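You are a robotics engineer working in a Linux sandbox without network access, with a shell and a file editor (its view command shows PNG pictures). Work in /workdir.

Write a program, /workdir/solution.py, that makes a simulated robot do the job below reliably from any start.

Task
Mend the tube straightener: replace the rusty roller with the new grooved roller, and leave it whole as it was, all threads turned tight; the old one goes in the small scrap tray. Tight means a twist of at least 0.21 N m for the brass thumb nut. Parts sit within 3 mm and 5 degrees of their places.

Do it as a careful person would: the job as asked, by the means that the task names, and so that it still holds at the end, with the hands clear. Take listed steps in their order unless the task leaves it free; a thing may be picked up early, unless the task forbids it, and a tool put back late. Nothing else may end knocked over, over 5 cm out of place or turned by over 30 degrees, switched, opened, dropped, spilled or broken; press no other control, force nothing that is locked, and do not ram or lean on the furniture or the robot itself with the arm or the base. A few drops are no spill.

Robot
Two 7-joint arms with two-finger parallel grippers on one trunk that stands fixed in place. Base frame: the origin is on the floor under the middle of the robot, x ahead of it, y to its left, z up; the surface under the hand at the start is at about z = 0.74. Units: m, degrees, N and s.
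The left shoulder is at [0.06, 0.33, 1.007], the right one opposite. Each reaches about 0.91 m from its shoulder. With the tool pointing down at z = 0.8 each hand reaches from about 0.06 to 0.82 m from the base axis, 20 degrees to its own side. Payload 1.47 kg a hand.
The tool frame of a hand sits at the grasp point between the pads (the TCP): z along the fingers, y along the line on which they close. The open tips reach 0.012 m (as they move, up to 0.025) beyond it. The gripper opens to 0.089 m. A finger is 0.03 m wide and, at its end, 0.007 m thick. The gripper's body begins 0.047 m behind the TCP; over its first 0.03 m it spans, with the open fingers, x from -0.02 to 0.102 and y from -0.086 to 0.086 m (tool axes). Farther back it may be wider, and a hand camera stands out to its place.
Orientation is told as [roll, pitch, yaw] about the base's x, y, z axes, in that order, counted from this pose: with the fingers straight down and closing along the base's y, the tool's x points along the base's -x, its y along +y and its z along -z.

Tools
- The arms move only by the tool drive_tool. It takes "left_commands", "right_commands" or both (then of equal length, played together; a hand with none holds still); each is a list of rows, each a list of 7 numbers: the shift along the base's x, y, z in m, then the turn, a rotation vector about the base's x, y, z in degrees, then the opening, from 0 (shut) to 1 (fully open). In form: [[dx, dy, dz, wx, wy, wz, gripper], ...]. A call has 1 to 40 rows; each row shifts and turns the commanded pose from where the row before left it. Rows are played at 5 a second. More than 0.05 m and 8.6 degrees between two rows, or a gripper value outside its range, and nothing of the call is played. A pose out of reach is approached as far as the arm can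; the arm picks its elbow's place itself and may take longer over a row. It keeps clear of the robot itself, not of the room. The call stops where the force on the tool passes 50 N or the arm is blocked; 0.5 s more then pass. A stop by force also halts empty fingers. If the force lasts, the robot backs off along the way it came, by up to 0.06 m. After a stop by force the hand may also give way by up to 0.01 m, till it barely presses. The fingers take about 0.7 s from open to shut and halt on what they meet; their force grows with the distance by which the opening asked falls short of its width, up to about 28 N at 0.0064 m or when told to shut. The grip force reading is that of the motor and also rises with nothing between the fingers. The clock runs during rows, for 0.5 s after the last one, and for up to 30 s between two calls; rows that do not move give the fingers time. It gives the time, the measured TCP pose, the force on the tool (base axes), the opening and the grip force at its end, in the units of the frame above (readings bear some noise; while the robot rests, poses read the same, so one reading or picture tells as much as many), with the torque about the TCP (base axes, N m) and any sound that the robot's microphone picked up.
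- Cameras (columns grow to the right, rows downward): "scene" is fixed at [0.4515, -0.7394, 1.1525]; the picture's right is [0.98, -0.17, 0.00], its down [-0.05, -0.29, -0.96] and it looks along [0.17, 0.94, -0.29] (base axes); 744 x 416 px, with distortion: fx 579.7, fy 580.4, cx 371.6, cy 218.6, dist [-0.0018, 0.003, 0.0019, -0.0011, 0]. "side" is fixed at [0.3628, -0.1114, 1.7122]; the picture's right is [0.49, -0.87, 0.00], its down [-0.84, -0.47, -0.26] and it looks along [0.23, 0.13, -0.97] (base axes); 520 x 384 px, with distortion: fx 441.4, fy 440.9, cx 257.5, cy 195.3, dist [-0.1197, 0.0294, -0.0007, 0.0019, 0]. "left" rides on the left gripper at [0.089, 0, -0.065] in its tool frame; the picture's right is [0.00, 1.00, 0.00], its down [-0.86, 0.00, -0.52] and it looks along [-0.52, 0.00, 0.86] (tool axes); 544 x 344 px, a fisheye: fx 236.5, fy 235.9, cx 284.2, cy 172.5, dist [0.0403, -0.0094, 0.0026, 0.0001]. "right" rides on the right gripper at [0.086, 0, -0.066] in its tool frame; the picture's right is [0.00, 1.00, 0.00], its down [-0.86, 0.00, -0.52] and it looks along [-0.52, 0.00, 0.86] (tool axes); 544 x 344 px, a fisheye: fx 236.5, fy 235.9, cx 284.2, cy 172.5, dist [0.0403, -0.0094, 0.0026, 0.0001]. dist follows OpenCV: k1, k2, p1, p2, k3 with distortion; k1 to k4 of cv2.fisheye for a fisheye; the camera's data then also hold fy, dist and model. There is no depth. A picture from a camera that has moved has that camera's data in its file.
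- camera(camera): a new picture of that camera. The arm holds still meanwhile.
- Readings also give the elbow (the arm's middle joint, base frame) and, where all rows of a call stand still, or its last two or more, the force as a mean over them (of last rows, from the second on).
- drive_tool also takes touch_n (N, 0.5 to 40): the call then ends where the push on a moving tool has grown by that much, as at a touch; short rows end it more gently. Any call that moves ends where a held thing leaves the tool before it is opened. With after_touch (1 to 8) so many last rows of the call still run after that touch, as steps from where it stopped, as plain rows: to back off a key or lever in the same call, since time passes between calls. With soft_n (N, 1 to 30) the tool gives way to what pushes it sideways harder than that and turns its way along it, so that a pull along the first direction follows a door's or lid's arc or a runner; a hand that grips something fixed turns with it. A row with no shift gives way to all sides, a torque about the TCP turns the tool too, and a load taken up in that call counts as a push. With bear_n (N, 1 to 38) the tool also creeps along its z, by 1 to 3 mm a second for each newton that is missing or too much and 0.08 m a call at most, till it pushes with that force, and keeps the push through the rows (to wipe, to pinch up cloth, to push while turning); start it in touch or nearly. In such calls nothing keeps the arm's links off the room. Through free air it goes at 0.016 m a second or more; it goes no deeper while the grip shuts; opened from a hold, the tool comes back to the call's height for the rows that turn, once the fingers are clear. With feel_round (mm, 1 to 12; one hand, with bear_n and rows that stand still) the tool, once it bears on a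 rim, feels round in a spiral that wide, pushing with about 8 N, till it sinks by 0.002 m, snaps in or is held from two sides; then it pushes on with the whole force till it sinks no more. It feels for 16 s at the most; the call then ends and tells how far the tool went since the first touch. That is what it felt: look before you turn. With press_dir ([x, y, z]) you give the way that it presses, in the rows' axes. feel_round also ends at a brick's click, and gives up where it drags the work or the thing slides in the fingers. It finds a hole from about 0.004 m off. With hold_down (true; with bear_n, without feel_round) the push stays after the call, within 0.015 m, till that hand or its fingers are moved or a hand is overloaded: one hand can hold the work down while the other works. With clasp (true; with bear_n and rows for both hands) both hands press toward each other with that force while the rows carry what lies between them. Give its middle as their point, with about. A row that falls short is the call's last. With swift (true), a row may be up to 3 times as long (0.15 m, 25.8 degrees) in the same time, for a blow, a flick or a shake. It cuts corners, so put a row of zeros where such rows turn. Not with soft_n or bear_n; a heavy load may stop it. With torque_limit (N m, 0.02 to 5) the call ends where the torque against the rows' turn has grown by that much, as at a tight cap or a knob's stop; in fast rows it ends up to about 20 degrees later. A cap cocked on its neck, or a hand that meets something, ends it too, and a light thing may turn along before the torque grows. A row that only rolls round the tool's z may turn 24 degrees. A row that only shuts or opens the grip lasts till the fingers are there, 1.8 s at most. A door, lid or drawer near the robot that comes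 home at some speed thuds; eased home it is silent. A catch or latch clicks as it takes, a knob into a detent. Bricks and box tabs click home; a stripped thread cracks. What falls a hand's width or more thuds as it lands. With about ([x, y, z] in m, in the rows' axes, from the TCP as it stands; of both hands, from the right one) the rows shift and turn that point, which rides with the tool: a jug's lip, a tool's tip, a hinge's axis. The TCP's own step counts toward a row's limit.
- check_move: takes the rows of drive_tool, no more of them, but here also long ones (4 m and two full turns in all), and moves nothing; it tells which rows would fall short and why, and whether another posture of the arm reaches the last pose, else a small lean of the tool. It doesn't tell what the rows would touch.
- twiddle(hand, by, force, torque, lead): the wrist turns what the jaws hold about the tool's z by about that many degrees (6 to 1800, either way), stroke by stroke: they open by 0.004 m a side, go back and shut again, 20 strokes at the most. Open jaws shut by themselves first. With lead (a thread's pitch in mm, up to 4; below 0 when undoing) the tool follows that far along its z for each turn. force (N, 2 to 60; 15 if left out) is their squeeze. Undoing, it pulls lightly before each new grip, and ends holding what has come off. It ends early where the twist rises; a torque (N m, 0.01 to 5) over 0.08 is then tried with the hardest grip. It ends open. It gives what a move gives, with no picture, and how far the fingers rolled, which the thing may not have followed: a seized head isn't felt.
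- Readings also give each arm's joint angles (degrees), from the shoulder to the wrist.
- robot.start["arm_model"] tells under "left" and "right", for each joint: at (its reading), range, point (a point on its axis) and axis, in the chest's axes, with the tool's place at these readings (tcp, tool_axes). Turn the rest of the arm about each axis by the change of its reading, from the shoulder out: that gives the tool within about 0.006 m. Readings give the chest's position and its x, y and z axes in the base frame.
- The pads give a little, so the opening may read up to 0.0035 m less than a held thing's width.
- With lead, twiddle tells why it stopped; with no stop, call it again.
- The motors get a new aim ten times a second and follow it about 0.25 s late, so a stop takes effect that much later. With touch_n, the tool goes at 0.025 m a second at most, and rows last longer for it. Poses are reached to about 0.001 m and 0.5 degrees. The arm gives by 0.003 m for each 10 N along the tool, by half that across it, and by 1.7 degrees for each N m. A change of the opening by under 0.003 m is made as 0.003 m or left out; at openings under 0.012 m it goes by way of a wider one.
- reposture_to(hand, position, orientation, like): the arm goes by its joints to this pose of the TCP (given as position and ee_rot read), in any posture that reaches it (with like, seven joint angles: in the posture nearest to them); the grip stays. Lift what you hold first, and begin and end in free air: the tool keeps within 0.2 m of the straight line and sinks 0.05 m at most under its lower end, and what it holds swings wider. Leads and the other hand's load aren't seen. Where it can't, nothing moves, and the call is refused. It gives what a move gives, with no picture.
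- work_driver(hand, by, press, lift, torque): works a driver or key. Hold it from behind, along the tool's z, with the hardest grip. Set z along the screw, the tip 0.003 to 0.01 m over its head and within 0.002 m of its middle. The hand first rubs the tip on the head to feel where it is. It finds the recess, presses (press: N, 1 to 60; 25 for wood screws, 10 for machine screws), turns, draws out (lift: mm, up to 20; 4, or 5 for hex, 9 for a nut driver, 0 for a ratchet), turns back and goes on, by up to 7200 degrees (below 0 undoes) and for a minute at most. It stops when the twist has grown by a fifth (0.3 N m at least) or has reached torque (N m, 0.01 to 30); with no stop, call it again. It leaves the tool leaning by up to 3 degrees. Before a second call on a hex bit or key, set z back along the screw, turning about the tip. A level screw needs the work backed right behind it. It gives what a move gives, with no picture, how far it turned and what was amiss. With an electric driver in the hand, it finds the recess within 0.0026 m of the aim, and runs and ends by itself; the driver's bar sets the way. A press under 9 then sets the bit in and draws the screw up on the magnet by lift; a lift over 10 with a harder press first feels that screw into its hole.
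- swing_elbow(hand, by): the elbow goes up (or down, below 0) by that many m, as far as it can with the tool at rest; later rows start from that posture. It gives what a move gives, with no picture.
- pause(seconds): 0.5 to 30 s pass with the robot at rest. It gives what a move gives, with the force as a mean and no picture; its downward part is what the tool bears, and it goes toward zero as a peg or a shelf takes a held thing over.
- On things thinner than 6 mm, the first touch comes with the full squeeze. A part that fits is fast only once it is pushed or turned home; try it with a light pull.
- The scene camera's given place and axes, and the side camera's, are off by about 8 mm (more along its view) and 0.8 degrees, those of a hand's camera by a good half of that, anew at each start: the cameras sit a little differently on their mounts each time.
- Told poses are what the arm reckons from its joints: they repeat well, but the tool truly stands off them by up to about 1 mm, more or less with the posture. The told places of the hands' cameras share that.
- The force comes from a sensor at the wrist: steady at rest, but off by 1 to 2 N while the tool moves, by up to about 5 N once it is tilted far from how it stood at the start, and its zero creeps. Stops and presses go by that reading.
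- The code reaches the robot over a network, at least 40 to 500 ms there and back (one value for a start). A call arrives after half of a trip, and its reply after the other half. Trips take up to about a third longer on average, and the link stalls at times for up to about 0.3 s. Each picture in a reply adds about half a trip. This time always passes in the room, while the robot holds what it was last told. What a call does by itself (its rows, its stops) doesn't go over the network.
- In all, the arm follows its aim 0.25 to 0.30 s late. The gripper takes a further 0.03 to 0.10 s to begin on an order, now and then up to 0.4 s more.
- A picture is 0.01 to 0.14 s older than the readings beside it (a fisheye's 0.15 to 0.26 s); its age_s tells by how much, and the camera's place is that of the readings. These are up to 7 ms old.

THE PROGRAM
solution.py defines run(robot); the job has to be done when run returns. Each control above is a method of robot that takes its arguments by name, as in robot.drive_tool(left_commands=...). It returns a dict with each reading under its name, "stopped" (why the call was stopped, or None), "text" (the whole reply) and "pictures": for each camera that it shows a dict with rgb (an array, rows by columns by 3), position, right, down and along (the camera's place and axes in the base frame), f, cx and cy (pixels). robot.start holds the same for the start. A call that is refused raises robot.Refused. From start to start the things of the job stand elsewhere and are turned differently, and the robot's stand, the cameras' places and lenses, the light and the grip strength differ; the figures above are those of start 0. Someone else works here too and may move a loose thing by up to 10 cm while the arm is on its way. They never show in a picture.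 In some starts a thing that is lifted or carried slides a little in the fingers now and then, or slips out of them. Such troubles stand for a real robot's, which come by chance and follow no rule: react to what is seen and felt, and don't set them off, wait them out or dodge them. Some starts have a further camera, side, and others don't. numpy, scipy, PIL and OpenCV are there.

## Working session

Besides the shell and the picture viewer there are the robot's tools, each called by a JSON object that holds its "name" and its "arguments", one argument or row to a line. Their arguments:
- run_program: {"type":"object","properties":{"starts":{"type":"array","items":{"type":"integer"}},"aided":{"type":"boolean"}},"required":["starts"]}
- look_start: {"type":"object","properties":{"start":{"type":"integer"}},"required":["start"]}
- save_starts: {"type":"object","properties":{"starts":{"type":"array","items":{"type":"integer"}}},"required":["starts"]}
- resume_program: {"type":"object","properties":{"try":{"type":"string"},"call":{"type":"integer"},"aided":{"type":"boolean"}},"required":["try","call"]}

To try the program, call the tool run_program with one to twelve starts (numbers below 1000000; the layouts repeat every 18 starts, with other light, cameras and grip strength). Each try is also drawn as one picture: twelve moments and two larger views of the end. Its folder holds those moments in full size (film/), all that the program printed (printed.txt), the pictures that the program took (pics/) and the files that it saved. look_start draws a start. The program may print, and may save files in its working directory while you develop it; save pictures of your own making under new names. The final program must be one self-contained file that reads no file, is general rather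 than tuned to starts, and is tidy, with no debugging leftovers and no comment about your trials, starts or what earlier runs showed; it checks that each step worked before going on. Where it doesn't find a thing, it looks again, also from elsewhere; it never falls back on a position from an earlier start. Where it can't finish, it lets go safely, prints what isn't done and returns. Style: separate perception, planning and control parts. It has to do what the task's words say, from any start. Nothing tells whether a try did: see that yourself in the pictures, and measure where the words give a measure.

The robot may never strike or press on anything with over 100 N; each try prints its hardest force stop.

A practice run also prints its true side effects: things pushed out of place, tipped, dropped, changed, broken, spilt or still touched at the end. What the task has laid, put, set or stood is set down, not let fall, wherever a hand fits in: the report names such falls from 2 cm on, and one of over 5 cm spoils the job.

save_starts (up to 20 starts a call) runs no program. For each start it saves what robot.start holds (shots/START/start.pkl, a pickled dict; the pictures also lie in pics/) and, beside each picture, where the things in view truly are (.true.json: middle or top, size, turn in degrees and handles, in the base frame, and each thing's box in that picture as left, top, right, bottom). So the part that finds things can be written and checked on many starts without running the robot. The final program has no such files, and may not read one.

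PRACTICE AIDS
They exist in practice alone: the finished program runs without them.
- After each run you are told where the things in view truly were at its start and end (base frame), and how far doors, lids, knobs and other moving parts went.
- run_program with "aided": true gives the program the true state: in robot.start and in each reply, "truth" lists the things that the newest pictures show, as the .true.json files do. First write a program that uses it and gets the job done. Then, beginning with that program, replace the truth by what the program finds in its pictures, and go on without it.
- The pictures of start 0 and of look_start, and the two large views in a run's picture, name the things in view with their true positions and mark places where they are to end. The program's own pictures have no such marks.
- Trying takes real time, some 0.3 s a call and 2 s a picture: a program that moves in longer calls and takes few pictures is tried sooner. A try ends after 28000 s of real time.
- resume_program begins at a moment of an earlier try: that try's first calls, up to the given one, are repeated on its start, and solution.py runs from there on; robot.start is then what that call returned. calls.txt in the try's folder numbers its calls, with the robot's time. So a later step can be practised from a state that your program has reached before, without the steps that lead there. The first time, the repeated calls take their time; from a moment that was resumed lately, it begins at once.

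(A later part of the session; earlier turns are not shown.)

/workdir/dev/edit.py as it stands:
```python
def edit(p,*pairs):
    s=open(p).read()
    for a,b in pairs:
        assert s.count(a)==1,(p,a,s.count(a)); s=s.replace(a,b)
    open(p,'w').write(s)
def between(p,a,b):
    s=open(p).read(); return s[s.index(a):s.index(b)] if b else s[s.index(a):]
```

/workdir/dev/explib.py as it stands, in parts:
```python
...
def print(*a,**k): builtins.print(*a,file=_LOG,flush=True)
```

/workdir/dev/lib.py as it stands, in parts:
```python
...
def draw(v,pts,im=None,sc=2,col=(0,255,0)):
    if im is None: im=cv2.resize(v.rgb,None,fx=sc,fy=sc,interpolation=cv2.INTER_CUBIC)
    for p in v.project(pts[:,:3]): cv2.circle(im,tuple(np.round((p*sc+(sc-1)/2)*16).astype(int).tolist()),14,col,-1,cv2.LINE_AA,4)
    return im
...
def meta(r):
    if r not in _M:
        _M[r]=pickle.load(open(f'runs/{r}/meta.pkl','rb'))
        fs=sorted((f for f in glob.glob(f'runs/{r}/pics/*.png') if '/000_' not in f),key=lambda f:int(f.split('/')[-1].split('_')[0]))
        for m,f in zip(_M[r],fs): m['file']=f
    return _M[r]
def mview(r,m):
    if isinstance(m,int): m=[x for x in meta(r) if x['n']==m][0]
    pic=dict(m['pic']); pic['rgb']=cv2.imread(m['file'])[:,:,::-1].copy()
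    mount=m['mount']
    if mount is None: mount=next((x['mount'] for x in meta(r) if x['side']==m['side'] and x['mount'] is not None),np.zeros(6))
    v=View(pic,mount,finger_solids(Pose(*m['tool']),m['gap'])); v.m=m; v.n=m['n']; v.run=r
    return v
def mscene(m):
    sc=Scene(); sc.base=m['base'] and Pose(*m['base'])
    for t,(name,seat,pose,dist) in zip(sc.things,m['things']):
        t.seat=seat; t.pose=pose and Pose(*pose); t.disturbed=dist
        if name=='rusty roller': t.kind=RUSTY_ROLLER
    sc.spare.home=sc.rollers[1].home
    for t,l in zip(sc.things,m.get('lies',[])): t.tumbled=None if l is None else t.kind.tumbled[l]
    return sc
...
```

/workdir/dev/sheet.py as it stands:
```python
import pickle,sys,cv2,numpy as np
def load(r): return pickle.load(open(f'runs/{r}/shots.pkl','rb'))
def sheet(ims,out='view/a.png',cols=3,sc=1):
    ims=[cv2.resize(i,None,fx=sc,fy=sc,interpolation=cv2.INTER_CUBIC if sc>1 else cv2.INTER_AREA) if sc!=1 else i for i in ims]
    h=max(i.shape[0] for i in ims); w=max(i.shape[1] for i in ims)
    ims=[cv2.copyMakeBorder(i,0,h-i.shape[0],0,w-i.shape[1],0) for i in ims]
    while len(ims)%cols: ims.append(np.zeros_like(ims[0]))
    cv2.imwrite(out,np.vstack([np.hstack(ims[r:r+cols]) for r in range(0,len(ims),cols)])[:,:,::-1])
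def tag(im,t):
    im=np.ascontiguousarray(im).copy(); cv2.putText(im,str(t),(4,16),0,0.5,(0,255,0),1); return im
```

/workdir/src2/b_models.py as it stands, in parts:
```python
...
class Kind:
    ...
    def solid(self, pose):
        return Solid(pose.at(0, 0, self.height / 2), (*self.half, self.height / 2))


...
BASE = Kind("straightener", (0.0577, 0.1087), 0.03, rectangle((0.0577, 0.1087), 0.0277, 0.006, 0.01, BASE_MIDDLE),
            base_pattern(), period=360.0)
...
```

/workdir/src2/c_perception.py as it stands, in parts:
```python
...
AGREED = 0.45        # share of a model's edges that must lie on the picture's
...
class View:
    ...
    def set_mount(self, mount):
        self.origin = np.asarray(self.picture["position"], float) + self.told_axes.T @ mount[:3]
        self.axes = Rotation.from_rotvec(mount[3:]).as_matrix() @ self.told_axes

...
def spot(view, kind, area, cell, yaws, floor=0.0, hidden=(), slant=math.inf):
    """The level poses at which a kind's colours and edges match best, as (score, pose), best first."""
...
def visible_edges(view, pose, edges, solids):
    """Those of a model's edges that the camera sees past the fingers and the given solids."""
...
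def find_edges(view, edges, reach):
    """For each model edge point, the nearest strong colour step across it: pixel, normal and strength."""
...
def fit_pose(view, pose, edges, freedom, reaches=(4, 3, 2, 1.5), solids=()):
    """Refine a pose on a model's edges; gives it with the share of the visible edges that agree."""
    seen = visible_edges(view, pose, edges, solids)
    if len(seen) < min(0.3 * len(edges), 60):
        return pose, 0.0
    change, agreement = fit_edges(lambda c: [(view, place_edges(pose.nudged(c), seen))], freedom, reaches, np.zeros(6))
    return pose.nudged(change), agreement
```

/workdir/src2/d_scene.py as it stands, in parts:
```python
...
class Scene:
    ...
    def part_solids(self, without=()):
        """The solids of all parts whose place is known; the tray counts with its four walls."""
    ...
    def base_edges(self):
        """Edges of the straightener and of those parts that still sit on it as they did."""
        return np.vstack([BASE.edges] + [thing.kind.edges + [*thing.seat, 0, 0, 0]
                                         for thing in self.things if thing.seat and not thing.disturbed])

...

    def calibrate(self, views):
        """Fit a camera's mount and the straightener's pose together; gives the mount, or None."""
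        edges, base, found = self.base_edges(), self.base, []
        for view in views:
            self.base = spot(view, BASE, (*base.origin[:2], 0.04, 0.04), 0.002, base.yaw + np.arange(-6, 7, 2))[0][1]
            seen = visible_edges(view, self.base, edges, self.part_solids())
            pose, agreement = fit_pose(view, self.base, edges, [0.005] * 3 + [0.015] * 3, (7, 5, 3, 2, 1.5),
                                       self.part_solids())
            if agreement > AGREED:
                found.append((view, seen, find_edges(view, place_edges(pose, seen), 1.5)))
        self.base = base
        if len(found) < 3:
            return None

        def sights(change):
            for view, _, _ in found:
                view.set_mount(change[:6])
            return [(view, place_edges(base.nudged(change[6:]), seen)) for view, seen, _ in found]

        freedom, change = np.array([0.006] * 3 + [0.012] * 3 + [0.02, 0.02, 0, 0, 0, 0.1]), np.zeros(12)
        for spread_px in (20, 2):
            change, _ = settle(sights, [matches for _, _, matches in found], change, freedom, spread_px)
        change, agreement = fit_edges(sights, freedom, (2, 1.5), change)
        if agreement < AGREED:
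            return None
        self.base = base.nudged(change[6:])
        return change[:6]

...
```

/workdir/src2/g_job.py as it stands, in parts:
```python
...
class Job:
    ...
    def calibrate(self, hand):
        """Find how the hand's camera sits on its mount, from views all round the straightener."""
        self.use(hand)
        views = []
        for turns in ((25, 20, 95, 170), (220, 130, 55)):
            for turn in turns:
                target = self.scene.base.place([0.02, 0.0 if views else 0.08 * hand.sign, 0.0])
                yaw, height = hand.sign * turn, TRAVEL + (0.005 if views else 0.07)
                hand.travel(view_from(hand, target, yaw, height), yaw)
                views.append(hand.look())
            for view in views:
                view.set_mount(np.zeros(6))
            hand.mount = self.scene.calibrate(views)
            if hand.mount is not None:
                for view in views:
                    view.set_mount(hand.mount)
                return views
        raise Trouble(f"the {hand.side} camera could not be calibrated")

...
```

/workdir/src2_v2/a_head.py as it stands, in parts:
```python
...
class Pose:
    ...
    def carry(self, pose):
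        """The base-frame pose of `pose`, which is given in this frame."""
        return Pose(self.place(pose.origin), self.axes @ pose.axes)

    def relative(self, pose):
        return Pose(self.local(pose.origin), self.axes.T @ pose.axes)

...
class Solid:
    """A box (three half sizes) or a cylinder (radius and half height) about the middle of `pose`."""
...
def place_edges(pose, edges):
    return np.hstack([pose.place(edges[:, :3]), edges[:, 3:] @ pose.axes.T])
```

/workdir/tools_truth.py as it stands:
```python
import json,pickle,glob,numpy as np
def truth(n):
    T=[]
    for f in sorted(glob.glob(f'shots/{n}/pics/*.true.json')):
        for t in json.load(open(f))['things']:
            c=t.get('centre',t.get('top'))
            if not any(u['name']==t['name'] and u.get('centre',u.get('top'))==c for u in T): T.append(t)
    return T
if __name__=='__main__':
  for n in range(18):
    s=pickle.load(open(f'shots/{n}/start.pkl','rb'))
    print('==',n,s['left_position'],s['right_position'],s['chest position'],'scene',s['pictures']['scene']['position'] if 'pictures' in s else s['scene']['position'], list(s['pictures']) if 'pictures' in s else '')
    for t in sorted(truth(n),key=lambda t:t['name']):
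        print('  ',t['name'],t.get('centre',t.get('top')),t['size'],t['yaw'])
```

```bash
cd /workdir; cat dev/lib.py dev/hooks.py build.sh; ls runs/020_start69 runs/020_start69/pics; ls dev
```

```text
import sys,glob,pickle; sys.path.insert(0,'dev'); sys.path.insert(0,'.')
from sheet import *
from tools_truth import truth
for f in sorted(glob.glob('src2/*.py')): exec(compile(open(f).read(),f,'exec'))
np.set_printoptions(precision=2,suppress=True,linewidth=160)
def toolpose(p,r): return Pose(np.array(p),Rotation.from_euler('xyz',r,degrees=True).as_matrix()@TOOL_DOWN)
def draw(v,pts,im=None,sc=2,col=(0,255,0)):
    if im is None: im=cv2.resize(v.rgb,None,fx=sc,fy=sc,interpolation=cv2.INTER_CUBIC)
    for p in v.project(pts[:,:3]): cv2.circle(im,tuple(np.round((p*sc+(sc-1)/2)*16).astype(int).tolist()),14,col,-1,cv2.LINE_AA,4)
    return im
PAL=dict(wood=(190,150,110),orange=(255,130,0),red=(220,0,0),rust=(110,50,20),brass=(255,255,0),gold=(0,200,0),steel=(200,220,255),black=(40,40,160),dark=(0,0,0))
def classes(v): return (sum(v.shares[k][...,None]*np.array(PAL[k]) for k in PAL)*(0.4+0.6*v.open[...,None])).astype(np.uint8)
_M={}
def meta(r):
    if r not in _M:
        _M[r]=pickle.load(open(f'runs/{r}/meta.pkl','rb'))
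        fs=sorted((f for f in glob.glob(f'runs/{r}/pics/*.png') if '/000_' not in f),key=lambda f:int(f.split('/')[-1].split('_')[0]))
        for m,f in zip(_M[r],fs): m['file']=f
    return _M[r]
def mview(r,m):
    if isinstance(m,int): m=[x for x in meta(r) if x['n']==m][0]
    pic=dict(m['pic']); pic['rgb']=cv2.imread(m['file'])[:,:,::-1].copy()
    mount=m['mount']
    if mount is None: mount=next((x['mount'] for x in meta(r) if x['side']==m['side'] and x['mount'] is not None),np.zeros(6))
    v=View(pic,mount,finger_solids(Pose(*m['tool']),m['gap'])); v.m=m; v.n=m['n']; v.run=r
    return v
def mscene(m):
    sc=Scene(); sc.base=m['base'] and Pose(*m['base'])
    for t,(name,seat,pose,dist) in zip(sc.things,m['things']):
        t.seat=seat; t.pose=pose and Pose(*pose); t.disturbed=dist
        if name=='rusty roller': t.kind=RUSTY_ROLLER
    sc.spare.home=sc.rollers[1].home
    for t,l in zip(sc.things,m.get('lies',[])): t.tumbled=None if l is None else t.kind.tumbled[l]
    return sc
def crop(v,pts,sc=3,half=110):
    im=draw(v,pts,sc=sc); c=v.project(pts[:,:3]); c=c[(c>-500).all(1)].mean(0)*sc; h=half*sc
    im=cv2.copyMakeBorder(im,h,h,h,h,0); x,y=int(c[0]),int(c[1]); return im[y:y+2*h,x:x+2*h]
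KINDS={k.name:k for k in (NEW_ROLLER,RUSTY_ROLLER,NUT,LONG_BAR,SHORT_BAR,TRAY)}


# ---- development hooks (not part of the final program)
import pickle as _pk, traceback as _tb, time as _time, functools as _ft
_LOG=open('log.txt','w'); _SHOTS=[]; _JOB=[None]; _STACK=[]
def _log(*a): print('  '*len(_STACK)+' '.join(map(str,a)),file=_LOG,flush=True)
def _fmt(x):
    if isinstance(x,Pose): return '<%.4f %.4f %.4f y%.1f l%.1f>'%(*x.origin,x.yaw,x.lean)
    if isinstance(x,Thing): return x.kind.name
    if isinstance(x,Hand): return x.side
    if isinstance(x,Grip): return 'Grip(%s %s y%.0f t%.0f g%.3f)'%(x.hand.side,_fmt(x.position),x.yaw,x.tilt,x.gap)
    if isinstance(x,(float,np.floating)): return '%.4g'%x
    if isinstance(x,np.ndarray): return '['+' '.join('%.4f'%v for v in x.ravel()[:6])+']'
    if isinstance(x,View): return 'view%s'%getattr(x,'n','')
    if isinstance(x,(tuple,list)): return '('+','.join(_fmt(v) for v in x[:5])+')'
    if callable(x): return 'f'
    if isinstance(x,Kind): return '%s/h%.0f/%.0f'%(x.name,x.height*1e3,x.tilts[0])
    return str(x)[:40]
class _Proxy:
    def __init__(s,r): s.r=r; s.start=r.start; s.n=0; s.truth=None
    def __getattr__(s,name):
        f=getattr(s.r,name)
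        if name=='Refused': return f
        def g(**kw):
            r=f(**kw); s.n+=1
            if r.get('truth') is not None: s.truth=r['truth']
            if name in('camera','pause','check_move'): return r
            side=kw.get('hand') or ('left' if 'left_commands' in kw else 'right'); k=side+'_'
            opt={a:b for a,b in kw.items() if 'commands' not in a and a!='hand'}
            ex=' | '.join(x for x in r['text'].split('\n') if not x.startswith(('time_s','left_','right_','chest','stops so far')) and 'joints allow' not in x)
            ex=ex.replace('the force on the tool changed by as much as was asked','TOUCH').split('; the commanded')[0]+' '+' '.join(x for x in r['text'].split('\n')[-4:] if x.startswith(('fingers rolled','strokes','sound')))
            _log('#%d t%.0f %s n%d'%(s.n,r['time_s'],side[0],len(kw.get(k+'commands',[]))),opt or '','p',r[k+'position'],'e',r[k+'ee_rot'],'F',r[k+'contact_force'],'Mz',r[k+'moment'][2],'gap',r[k+'finger_gap'],'gf',r[k+'grip_force'],'q',[round(q) for q in r[k+'joint angles']],ex[:200])
            return r
        return g
def _trace(cls,name):
    f=getattr(cls,name) if cls else globals()[name]
    def g(*a,**k):
        _log('>',name,*[_fmt(x) for x in (a[1:] if cls else [])]); _STACK.append(name)
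        try: r=f(*a,**k)
        except Exception as e:
            _STACK.pop(); _log('!',name,repr(e)); raise
        _STACK.pop()
        if r is not None: _log('<',name,_fmt(r))
        return r
    if cls: setattr(cls,name,g)
    else: globals()[name]=g
def _leaf(cls,name):
    f=getattr(cls,name) if cls else globals()[name]
    def g(*a,**k):
        r=f(*a,**k); _log('=',name,*[_fmt(x) for x in (a[1:] if cls else []) if not isinstance(x,list)],'->',_fmt(r),*([_fmt(a[0].base)] if name in('refit_base','calibrate','spot_base') else [_fmt(a[1].seat)] if name=='see_on_pins' else [_fmt(a[3])] if name=='measure_held' else [])); return r
    if cls: setattr(cls,name,g)
    else: globals()[name]=g
for _n in list(vars(Job)):
    if callable(getattr(Job,_n)) and not _n.startswith('_') and _n not in('use','steps','sweep','views_of','sight_tray','check_load'): _trace(Job,_n)
for _c,_n in [(Scene,n) for n in vars(Scene) if n in('find','refit_base','calibrate','spot_base','rusty_roller','see_on_pins')]+[(None,'plan_pick'),(None,'plan_place'),(None,'measure_held')]:
    if _c is None or hasattr(_c,_n): _leaf(_c,_n)
_look=Hand.look
def _look2(h):
    v=_look(h); v.n=h.robot.n; sc=_JOB[0].scene; P=lambda p:p and (p.origin,p.axes)
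    _SHOTS.append(dict(n=v.n,side=h.side,stack=list(_STACK),pic={k:x for k,x in v.picture.items() if k!='rgb'},tool=P(h.tool),gap=h.gap,mount=h.mount,truth=h.robot.truth,base=P(sc.base),
        things=[(t.kind.name,t.seat,P(t.pose),t.disturbed) for t in sc.things],lies=[t.kind.tumbled.index(t.tumbled) if t.tumbled else None for t in sc.things],load=h.load and sc.things.index(h.load),hold=P(h.hold)))
    _log('* look',v.n,*([ '%s%s/%d'%(t['name'].split()[0],t['centre'],t.get('tilt',0)) for t in h.robot.truth if 'centre' in t and apart(t['centre'],h.position)<0.03] if h.robot.truth else []))
    return v
Hand.look=_look2
_init=Job.__init__
def _init2(j,r): _JOB[0]=j; _init(j,r)
Job.__init__=_init2
_run=run
def run(robot):
    try: _run(_Proxy(robot)); _log('END')
    except Exception as e: _log(_tb.format_exc()); print('FAILED',repr(e))
    finally: _pk.dump(_SHOTS,open('meta.pkl','wb'))
#!/bin/bash
# build.sh [dev] [extra files]
cd /workdir; cat src2/*.py > solution.py
if [ "$1" = dev ]; then shift; cat dev/hooks.py "$@" >> solution.py; fi
python -c "import ast;ast.parse(open('solution.py').read())" && wc -l solution.py
runs/020_start69:
calls.txt
film
film.png
log.txt
meta.pkl
pics
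printed.txt
solution.py

runs/020_start69/pics:
000_left.json
000_left.png
000_right.json
000_right.png
000_scene.json
000_scene.png
000_side.json
000_side.png
008_left.json
008_left.png
012_left.json
012_left.png
018_left.json
018_left.png
023_left.json
023_left.png
028_left.json
028_left.png
033_left.json
033_left.png
038_left.json
038_left.png
base.py
control0.py
e1.py
e2.py
e3.py
e4.py
edit.py
ends.py
explib.py
hooks.py
lib.py
mont.py
p1.py
p2.py
p3.py
sheet.py
slips.py
t1.py
t10.py
t10b.py
t11.py
t12.py
t13.py
t14.py
t15.py
t16.py
t17.py
t18.py
t19.py
t2.py
t20.py
t21.py
t22.py
t23.py
t24.py
t25.py
t26.py
t27.py
t28.py
t29.py
t3.py
t30.py
t31.py
t32.py
t33.py
t34.py
t35.py
t4.py
t5.py
t6.py
t7.py
t8.py
t9.py
v1.py
```

```bash
cd /workdir; cat dev/sheet.py; cat > dev/t36.py <<'E'
exec(open('dev/lib.py').read())
r='020_start69'
ims=[]
for m in meta(r):
    v=mview(r,m); sc=mscene(m); edges=sc.base_edges(); base=sc.base
    res=spot(v, BASE, (*base.origin[:2], 0.04, 0.04), 0.002, base.yaw + np.arange(-6, 7, 2))[0]
    sc.base=res[1]
    pose,ag=fit_pose(v,sc.base,edges,[0.005]*3+[0.015]*3,(7,5,3,2,1.5),sc.part_solids())
    print(m['n'],res[0],res[1].origin,res[1].yaw,pose.origin,pose.yaw,pose.lean,ag)
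    seen=visible_edges(v,sc.base,edges,sc.part_solids())
    ims.append(draw(v,place_edges(pose,seen),sc=2))
cv2.imwrite('view/a.png',np.vstack([np.hstack(ims[0:2]),np.hstack(ims[2:4])])[:,:,::-1])
E
python dev/t36.py
```

```text
import pickle,sys,cv2,numpy as np
def load(r): return pickle.load(open(f'runs/{r}/shots.pkl','rb'))
def sheet(ims,out='view/a.png',cols=3,sc=1):
    ims=[cv2.resize(i,None,fx=sc,fy=sc,interpolation=cv2.INTER_CUBIC if sc>1 else cv2.INTER_AREA) if sc!=1 else i for i in ims]
    h=max(i.shape[0] for i in ims); w=max(i.shape[1] for i in ims)
    ims=[cv2.copyMakeBorder(i,0,h-i.shape[0],0,w-i.shape[1],0) for i in ims]
    while len(ims)%cols: ims.append(np.zeros_like(ims[0]))
    cv2.imwrite(out,np.vstack([np.hstack(ims[r:r+cols]) for r in range(0,len(ims),cols)])[:,:,::-1])
def tag(im,t):
    im=np.ascontiguousarray(im).copy(); cv2.putText(im,str(t),(4,16),0,0.5,(0,255,0),1); return im
6 0.6587700247764587 [0.61 0.02 0.74] -0.0 [0.61 0.02 0.75] -0.5663794492476669 1.3309894798293334 0.343626651596682
10 0.5886688828468323 [0.61 0.02 0.74] -0.0 [0.61 0.02 0.75] 0.015372293852082327 1.5329181076569094 0.25911064139204787
14 0.5394092202186584 [0.62 0.03 0.74] -0.0 [0.62 0.02 0.75] 0.026443049576396257 1.4131321582065133 0.2920556106350784
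18 0.4999237060546875 [0.61 0.03 0.74] 6.000000000000001 [0.61 0.03 0.74] 6.197554762498254 1.3770883560391467 0.15463405533318328
22 0.5138726234436035 [0.6  0.04 0.74] -0.0 [0.6  0.04 0.74] 0.24404880907794504 1.7160958145831893 0.1572040418795996
26 0.5304476022720337 [0.62 0.03 0.74] -0.0 [0.62 0.03 0.74] 0.12722730842007243 1.034733693707945 0.21541595037213393
30 0.5018376111984253 [0.62 0.02 0.74] -0.0 [0.61 0.02 0.75] -0.0022971932626915624 1.2224013588788274 0.28881534470164194
```

View /workdir/view/a.png

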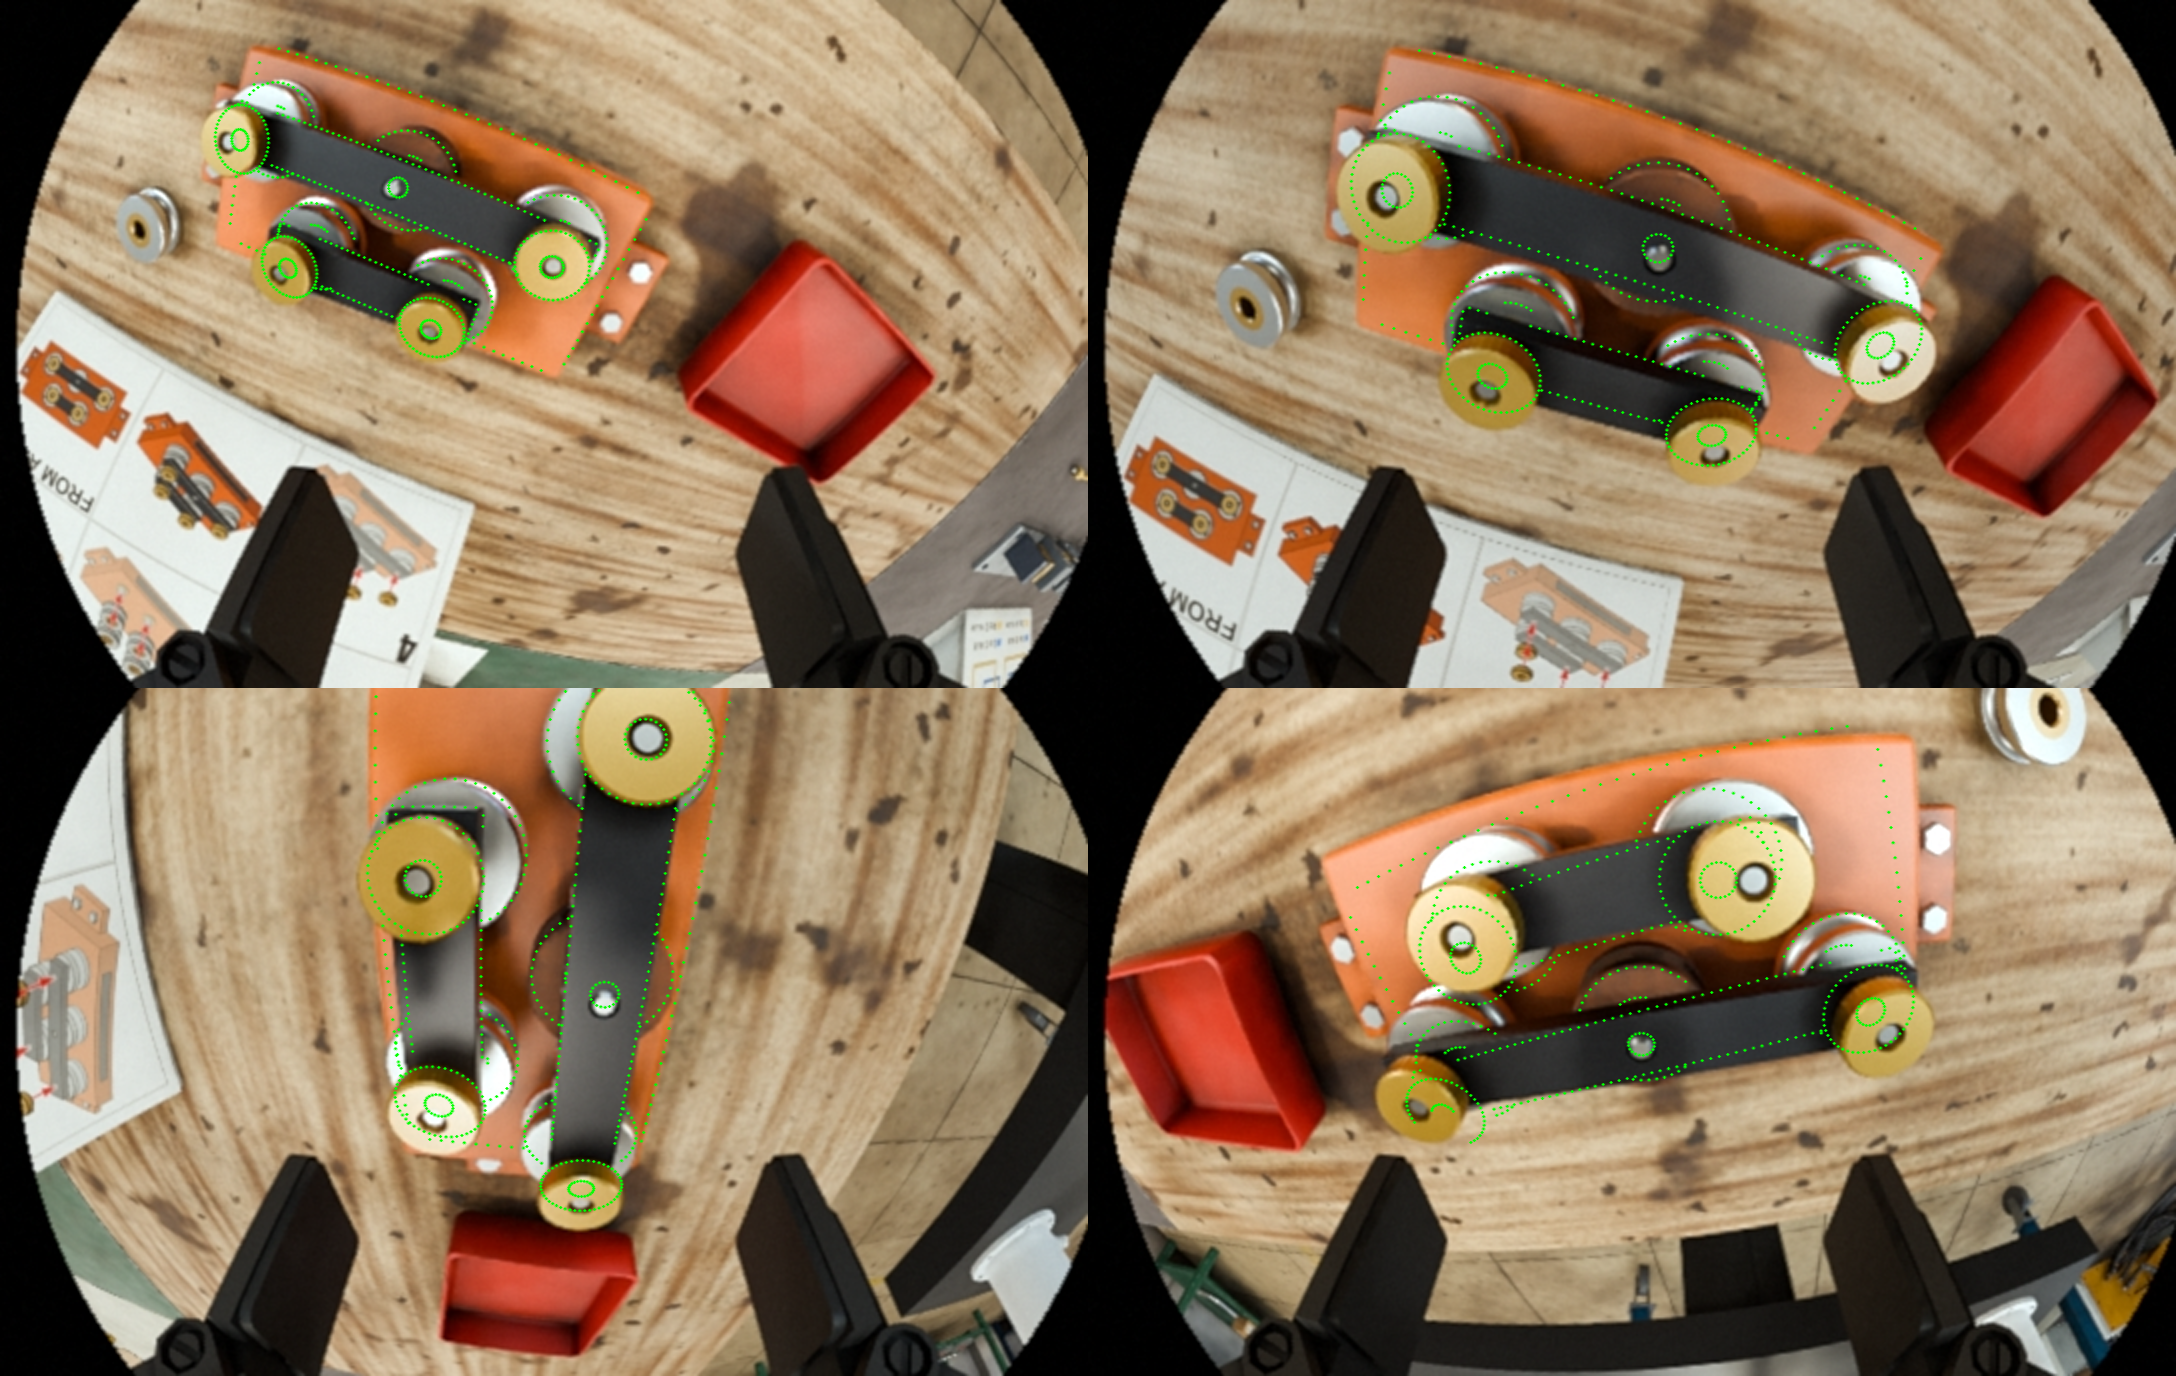

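```bash
cd /workdir; cat > dev/t37.py <<'E'
exec(open('dev/lib.py').read())
import time
r='020_start69'
for m in meta(r):
    v=mview(r,m); sc=mscene(m); edges=sc.base_edges(); base=sc.base
    out=[]
    for s in (-0.016,-0.008,0,0.008,0.016,0.024):
        v.set_mount(np.array([0,0,s,0,0,0]))
        t=time.time()
        res=spot(v, BASE, (*base.origin[:2], 0.04, 0.04), 0.002, base.yaw + np.arange(-6, 7, 2))[0]
        t1=time.time()
        sc.base=res[1]
        pose,ag=fit_pose(v,sc.base,edges,[0.005]*3+[0.015]*3,(7,5,3,2,1.5),sc.part_solids())
        out.append('%.2f/%.2f'%(res[0],ag))
    print(m['n'],out,t1-t,time.time()-t1)
import os
ms=[]
for d in sorted(glob.glob('runs/*/meta.pkl')):
    r=d.split('/')[1]
    try: M=pickle.load(open(d,'rb'))
    except Exception as e: continue
    for side in('left','right'):
        x=next((x['mount'] for x in M if x['side']==side and x['mount'] is not None),None)
        if x is not None: ms.append((r.split('start')[1],side,x))
u={(a,b):c for a,b,c in ms}
A=np.array(list(u.values())); print(len(A),A.mean(0)*1e3,A.std(0)*1e3,A.min(0)*1e3,A.max(0)*1e3)
E
python dev/t37.py
```

```text
6 ['0.58/0.22', '0.61/0.26', '0.66/0.34', '0.68/0.68', '0.71/0.69', '0.71/0.68'] 0.2242896556854248 0.08064794540405273
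10 ['0.50/0.16', '0.53/0.24', '0.59/0.26', '0.60/0.27', '0.63/0.72', '0.59/0.72'] 0.22897887229919434 0.07886242866516113
14 ['0.48/0.15', '0.49/0.18', '0.54/0.29', '0.54/0.68', '0.57/0.70', '0.53/0.25'] 0.22301030158996582 0.07630634307861328
18 ['0.45/0.18', '0.46/0.19', '0.50/0.15', '0.55/0.67', '0.58/0.74', '0.60/0.75'] 0.23340749740600586 0.07066535949707031
22 ['0.46/0.15', '0.48/0.15', '0.51/0.16', '0.53/0.29', '0.57/0.75', '0.56/0.74'] 0.20685076713562012 0.062096595764160156
26 ['0.47/0.17', '0.50/0.19', '0.53/0.22', '0.56/0.74', '0.59/0.75', '0.54/0.75'] 0.22714495658874512 0.07856607437133789
30 ['0.45/0.20', '0.48/0.17', '0.50/0.29', '0.53/0.70', '0.54/0.72', '0.52/0.72'] 0.24030613899230957 0.07774686813354492
59 [ 1.22  0.71 -0.96  2.04 -1.12 -0.11] [2.55 2.94 5.16 5.21 5.38 5.36] [ -5.44  -7.27 -11.26 -11.84 -11.56 -10.23] [ 8.99  5.85 10.75 13.16  9.24 12.42]
```

```bash
cd /workdir; cat > /tmp/e.py <<'E'
exec(open('dev/edit.py').read())
edit('src2/d_scene.py',
('''    def calibrate(self, views):
        """Fit a camera's mount and the straightener's pose together; gives the mount, or None."""
        edges, base, found = self.base_edges(), self.base, []
        for view in views:
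            self.base = spot(view, BASE, (*base.origin[:2], 0.04, 0.04), 0.002, base.yaw + np.arange(-6, 7, 2))[0][1]
            seen = visible_edges(view, self.base, edges, self.part_solids())
            pose, agreement = fit_pose(view, self.base, edges, [0.005] * 3 + [0.015] * 3, (7, 5, 3, 2, 1.5),
                                       self.part_solids())
            if agreement > AGREED:
                found.append((view, seen, find_edges(view, place_edges(pose, seen), 1.5)))
        self.base = base
        if len(found) < 3:
''','''    def match_base(self, view):
        """Pair the straightener's edges with an uncalibrated view's, as (view, edges, matches); None if they don't."""
        base, edges, yaws = self.base, self.base_edges(), self.base.yaw + np.arange(-6, 7, 2)
        for depth in sorted(np.linspace(-0.024, 0.024, 7), key=abs):
            view.set_mount(np.array([0, 0, depth, 0, 0, 0]))
            rough = spot(view, BASE, (*base.origin[:2], 0.04, 0.04), 0.002, yaws)[0][1]
            solids = [Solid(rough.carry(base.relative(solid.pose)), solid.half) for solid in self.part_solids()]
            pose, agreement = fit_pose(view, rough, edges, [0.005] * 3 + [0.015] * 3, (7, 5, 3, 2, 1.5), solids)
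            if agreement > AGREED + 0.1:
                seen = visible_edges(view, rough, edges, solids)
                return view, seen, find_edges(view, place_edges(pose, seen), 1.5)
        return None

    def calibrate(self, views):
        """Fit a camera's mount and the straightener's pose together; gives the mount, or None."""
        base, found = self.base, list(filter(None, map(self.match_base, views)))
        if len(found) < 3:
'''))
edit('src2/g_job.py',
('''            for view in views:
                view.set_mount(np.zeros(6))
            hand.mount''','''            hand.mount'''))
E
python /tmp/e.py
cat > dev/t38.py <<'E'
exec(open('dev/lib.py').read())
import time
done=set()
for d in sorted(glob.glob('runs/*/meta.pkl'))[::-1]:
    r=d.split('/')[1]
    if r.split('start')[1] in done: continue
    try: M=meta(r)
    except Exception: continue
    done.add(r.split('start')[1])
    for side in('left','right'):
        ms=[m for m in M if m['side']==side and 'calibrate' in m['stack'] and 'file' in m][:4]
        if len(ms)<4: continue
        old=next((x['mount'] for x in M if x['side']==side and x['mount'] is not None),np.zeros(6))
        ags=[]
        f0=fit_pose
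        def fit_pose(*a,**k):
            o=f0(*a,**k); ags.append(round(o[1],2)); return o
        sc=mscene(ms[0]); t=time.time()
        mount=sc.calibrate([mview(r,m) for m in ms])
        fit_pose=f0
        print(r,side,None if mount is None else (mount*1e3,np.abs(mount-old).max()*1e3),ags,'%.1fs'%(time.time()-t))
E
python dev/t38.py
```

```text
020_start69 left (array([  4.7 ,  -2.63,  15.93,   2.23, -13.47,  -5.57]), np.float64(15.929963559806568)) [0.34, 0.26, 0.68, 0.26, 0.24, 0.27, 0.16, 0.72, 0.29, 0.18, 0.68, 0.15, 0.19, 0.67] 4.8s
020_start68 left (array([ 1.5 ,  0.24,  1.21, -6.82, -0.38,  6.89]), np.float64(0.1403129115146555)) [0.65, 0.66, 0.72, 0.72] 1.8s
020_start68 right (array([ 1.46, -0.23, -3.93, 10.24,  2.9 ,  0.95]), np.float64(0.11558689106798718)) [0.66, 0.69, 0.72, 0.71] 1.7s
020_start67 left (array([  0.11,   2.84, -10.73,  -1.29,   3.37,  10.01]), np.float64(0.19451761264745376)) [0.67, 0.72, 0.73, 0.73] 1.8s
020_start67 right (array([  3.1 ,  -2.86,   7.  ,  -2.87,  -1.52, -10.28]), np.float64(0.09555507408774114)) [0.67, 0.7, 0.7, 0.72] 1.8s
020_start65 left (array([  0.8 ,  -2.18,   1.33, -11.97,   7.88,  -7.02]), np.float64(0.12684026891818592)) [0.71, 0.72, 0.73, 0.71] 1.8s
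020_start65 right (array([-0.82, -2.22, -2.25, -5.07, -4.74, -2.18]), np.float64(0.10567377238844067)) [0.69, 0.7, 0.71, 0.72] 1.8s
020_start60 left (array([ 3.45,  0.57, -0.3 ,  2.81, -8.47,  6.64]), np.float64(0.07046002976126078)) [0.67, 0.67, 0.75, 0.75] 1.8s
020_start60 right (array([ 1.94,  5.32, -0.41,  2.87,  3.28, -0.33]), np.float64(0.31938183155455663)) [0.67, 0.71, 0.71, 0.72] 1.8s
020_start59 left (array([ 8.99, -0.1 ,  0.79, 11.14, -0.88,  2.32]), np.float64(0.012119671822154437)) [0.7, 0.72, 0.75, 0.77] 1.7s
020_start59 right (array([ 0.82,  3.57,  0.17,  4.37,  4.81, -7.42]), np.float64(0.1224507475065962)) [0.65, 0.66, 0.7, 0.72] 1.8s
020_start57 left (array([  2.1 ,   1.67, -10.08,   3.35,   2.48,  -2.82]), np.float64(0.13580075723318602)) [0.69, 0.68, 0.77, 0.76] 1.8s
020_start57 right (array([ 0.35,  3.17, -4.12,  5.91,  3.52, -9.48]), np.float64(0.2758873550055057)) [0.67, 0.67, 0.71, 0.73] 2.0s
020_start51 left (array([ 0.33, -2.73,  4.38, -4.47,  8.02,  1.52]), np.float64(0.07503992510113094)) [0.68, 0.7, 0.69, 0.74] 2.1s
020_start51 right (array([-4.21,  4.97,  0.2 ,  1.  , -4.59, -0.96]), np.float64(0.12207465438693776)) [0.63, 0.64, 0.69, 0.69] 2.1s
020_start48 left (array([ 5.17,  2.14,  2.67,  3.63,  5.81, -0.28]), np.float64(0.06671681619884655)) [0.68, 0.68, 0.74, 0.74] 2.0s
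020_start48 right (array([ 5.92,  3.95,  4.41,  1.98, -7.46,  3.4 ]), np.float64(0.08093109169208992)) [0.71, 0.74, 0.72, 0.75] 2.0s
020_start43 left (array([-1.09, -2.51, -3.92,  0.74, -0.95, -3.65]), np.float64(0.12364469231200363)) [0.66, 0.69, 0.74, 0.72] 2.1s
020_start43 right (array([-1.97,  5.73,  4.74,  1.68, -4.63, -0.75]), np.float64(0.12467385915461165)) [0.72, 0.74, 0.71, 0.75] 2.1s
019_start9 left (array([ 1.3 , -3.67,  0.42,  5.92,  2.09, -3.4 ]), np.float64(5.9221009351808815)) [0.66, 0.69, 0.71, 0.73] 2.1s
019_start9 right (array([ 1.73, -2.96, -3.35,  5.34,  3.57, -2.65]), np.float64(0.15429844923828176)) [0.67, 0.71, 0.73, 0.72] 2.0s
019_start4 left (array([ 0.37, -1.44, -9.94, -4.08, -2.6 ,  6.36]), np.float64(9.940179914970457)) [0.67, 0.73, 0.74, 0.75] 2.0s
019_start4 right (array([ 2.95,  0.36,  4.37, -0.6 , -5.18,  7.43]), np.float64(0.12369393518976181)) [0.69, 0.71, 0.7, 0.73] 1.9s
019_start12 left (array([ 1.21, -0.96, -4.04,  1.4 , -7.42,  1.18]), np.float64(7.4233143129092545)) [0.68, 0.68, 0.71, 0.72] 2.0s
019_start12 right (array([-5.41, -1.41,  0.99, -2.33,  3.97,  5.03]), np.float64(0.24760008859401034)) [0.69, 0.73, 0.74, 0.73] 2.0s
018_start5 left (array([ 5.8 ,  2.23, -2.67,  0.89, -1.93,  2.47]), np.float64(5.798096032999356)) [0.68, 0.71, 0.74, 0.77] 1.9s
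018_start5 right (array([-2.41,  3.5 , 10.75,  9.57, -0.85, -4.34]), np.float64(0.11734353785350154)) [0.66, 0.71, 0.67, 0.71] 2.0s
017_start63 left (array([ 4.2 ,  2.01, -3.99,  1.93, -4.49, -5.65]), np.float64(0.2410370205982934)) [0.67, 0.73, 0.74, 0.75] 2.0s
017_start63 right (array([ 2.01,  1.15, -3.88,  8.77, -4.64, -2.35]), np.float64(0.09411677738182861)) [0.65, 0.69, 0.73, 0.71] 2.0s
017_start58 left (array([ 0.2 ,  0.34, -8.96, -5.24,  8.53, -0.07]), np.float64(0.14459242915258022)) [0.64, 0.66, 0.71, 0.72] 2.1s
017_start58 right (array([ 2.3 , -0.69,  0.98, 13.32,  3.24,  7.59]), np.float64(0.15537498224200452)) [0.64, 0.67, 0.7, 0.7] 2.0s
017_start53 left (array([ 2.03, -5.12, -3.24, 12.07,  4.31,  2.44]), np.float64(0.12680909545667324)) [0.67, 0.69, 0.72, 0.76] 2.0s
017_start53 right (array([ 4.17,  5.14, -7.4 ,  6.55,  9.13,  2.35]), np.float64(0.15624358644382613)) [0.69, 0.71, 0.75, 0.73] 1.9s
017_start46 left (array([-0.96,  2.8 ,  0.11,  0.24, -1.77, -3.16]), np.float64(0.14941088443121273)) [0.68, 0.71, 0.72, 0.74] 1.9s
017_start46 right (array([-0.56, -1.83,  8.47, -2.  , -0.52, -4.73]), np.float64(3.3081805642350517)) [0.67, 0.69, 0.69, 0.27, 0.22, 0.73] 2.4s
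017_start45 left (array([0.75, 2.93, 2.93, 5.79, 4.47, 4.03]), np.float64(0.034487367510423715)) [0.69, 0.74, 0.75, 0.75] 1.8s
017_start45 right (array([-0.19, -3.77,  8.61,  8.6 , -2.55,  9.38]), np.float64(0.24526768829515608)) [0.65, 0.31, 0.26, 0.69, 0.71, 0.7] 2.5s
017_start44 left (array([ 0.35,  3.66, -0.15,  2.78,  3.95, -7.46]), np.float64(0.17537790176727544)) [0.68, 0.71, 0.75, 0.76] 1.8s
017_start44 right (array([ 2.54,  3.29, -4.37,  7.48,  4.84,  1.33]), np.float64(0.22685491410470282)) [0.68, 0.71, 0.74, 0.73] 1.9s
017_start41 left (array([ 0.03,  2.76, -3.75,  2.94, -3.23,  5.39]), np.float64(0.19266564774974954)) [0.65, 0.66, 0.73, 0.73] 1.8s
017_start41 right (array([-1.25, -0.74, -1.77,  9.89, -5.83, -4.03]), np.float64(0.0720894791084118)) [0.69, 0.71, 0.73, 0.74] 2.0s
016_start66 left (array([  3.95,   2.11,  10.07,  -2.56,  -4.71, -12.25]), np.float64(12.251922561937652)) [0.65, 0.7, 0.7, 0.71] 2.0s
016_start66 right (array([-5.36,  1.88, -0.15, -4.06, -8.36,  2.38]), np.float64(0.2404181153365919)) [0.65, 0.65, 0.7, 0.69] 1.9s
016_start64 left (array([ 1.09, -3.57, -0.83,  4.65,  3.04, -0.6 ]), np.float64(0.3594611630914728)) [0.66, 0.67, 0.71, 0.7] 1.9s
016_start64 right (array([ 2.63,  1.19,  3.77,  0.15, -3.7 , -2.35]), np.float64(0.3368135923065411)) [0.69, 0.74, 0.72, 0.75] 1.8s
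016_start62 left (array([ 3.09, -1.52,  5.33,  2.98, -4.  , -2.15]), np.float64(5.328787208760686)) [0.62, 0.64, 0.7, 0.71] 1.9s
016_start62 right (array([-0.8 , -2.97, -4.97,  0.04, -3.28, -8.98]), np.float64(0.22711331345960128)) [0.66, 0.67, 0.71, 0.73] 1.9s
016_start61 left (array([ 6.39,  0.09, -0.34,  1.22,  1.87, -4.77]), np.float64(0.15870580204873785)) [0.68, 0.65, 0.73, 0.75] 1.9s
016_start61 right (array([-0.78,  2.11, -8.73, -5.73, -6.17, -6.8 ]), np.float64(0.5127719009306803)) [0.66, 0.7, 0.73, 0.72] 1.9s
016_start56 left (array([ 1.56,  1.9 , -8.21,  0.59, -9.64,  0.19]), np.float64(0.47927162254519234)) [0.66, 0.68, 0.74, 0.77] 1.9s
016_start56 right (array([  3.41,  -6.23,  -0.26,   8.02, -11.39,  12.42]), np.float64(0.1666049349105473)) [0.69, 0.74, 0.73, 0.73] 1.9s
016_start55 left (array([ -0.42,   1.8 , -11.03,   1.03,   0.48,   4.46]), np.float64(1.8401671138625095)) [0.68, 0.25, 0.68, 0.29, 0.75, 0.75] 2.5s
016_start55 right (array([ 1.91, -7.23,  1.74, -3.09,  2.39, -4.01]), np.float64(0.5536388805252026)) [0.67, 0.69, 0.74, 0.74] 2.0s
016_start54 left (array([ 1.28, -2.26,  9.84,  4.91,  6.81,  5.48]), np.float64(1.4057558173265994)) [0.63, 0.28, 0.25, 0.65, 0.66, 0.16, 0.16, 0.72] 3.0s
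016_start54 right (array([ 2.26, -1.2 ,  5.9 ,  2.94, -6.08, -4.14]), np.float64(0.2171047370630227)) [0.72, 0.75, 0.73, 0.76] 1.9s
016_start52 left (array([ 2.38,  2.98, -3.99,  5.5 , -0.74, -3.1 ]), np.float64(0.39220861669848794)) [0.68, 0.69, 0.73, 0.75] 1.9s
016_start52 right (array([-0.07,  0.28,  2.4 ,  4.75, -7.82, -6.4 ]), np.float64(0.35297748762654935)) [0.67, 0.66, 0.68, 0.7] 1.9s
016_start50 left (array([ 5.43,  2.  , -1.93, -3.3 , -1.51,  4.15]), np.float64(0.23955743174707997)) [0.67, 0.66, 0.73, 0.73] 1.9s
016_start50 right (array([ 3.28,  5.83, -6.16,  1.05, -7.9 ,  5.99]), np.float64(0.24100931062674083)) [0.71, 0.72, 0.76, 0.74] 1.8s
016_start49 left (array([ 2.17,  3.75,  3.06, -3.03, -6.97,  3.32]), np.float64(0.4467481573071541)) [0.63, 0.66, 0.7, 0.72] 1.9s
016_start49 right (array([ 2.06,  2.91, -5.27,  3.65, -0.57, -4.81]), np.float64(0.16599521023507788)) [0.65, 0.68, 0.73, 0.71] 1.9s
016_start47 left (array([  0.46,   1.82, -11.03,   1.21,  -4.05,   2.89]), np.float64(11.032789702522606)) [0.67, 0.68, 0.72, 0.76] 1.8s
016_start47 right (array([ 0.24,  0.32, -6.06,  6.46, -8.52,  8.67]), np.float64(0.5749201020367337)) [0.64, 0.67, 0.68, 0.67] 1.8s
016_start42 left (array([ 6.52, -2.93, -2.74, 11.86,  2.85,  1.52]), np.float64(11.861649178436668)) [0.64, 0.64, 0.74, 0.74] 1.8s
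016_start42 right (array([ 2.15,  1.22, -1.19, -7.24, -6.35, -3.47]), np.float64(0.09564533715322124)) [0.68, 0.7, 0.73, 0.73] 1.7s
014_start40 left (array([ 0.41,  2.47, -3.88, -1.72, -6.32,  0.18]), np.float64(0.44787644342248195)) [0.69, 0.71, 0.73, 0.75] 1.8s
014_start40 right (array([-0.67,  0.09,  2.77, -1.81, -8.61, -1.8 ]), np.float64(0.15690243373612212)) [0.67, 0.7, 0.71, 0.71] 1.7s
```

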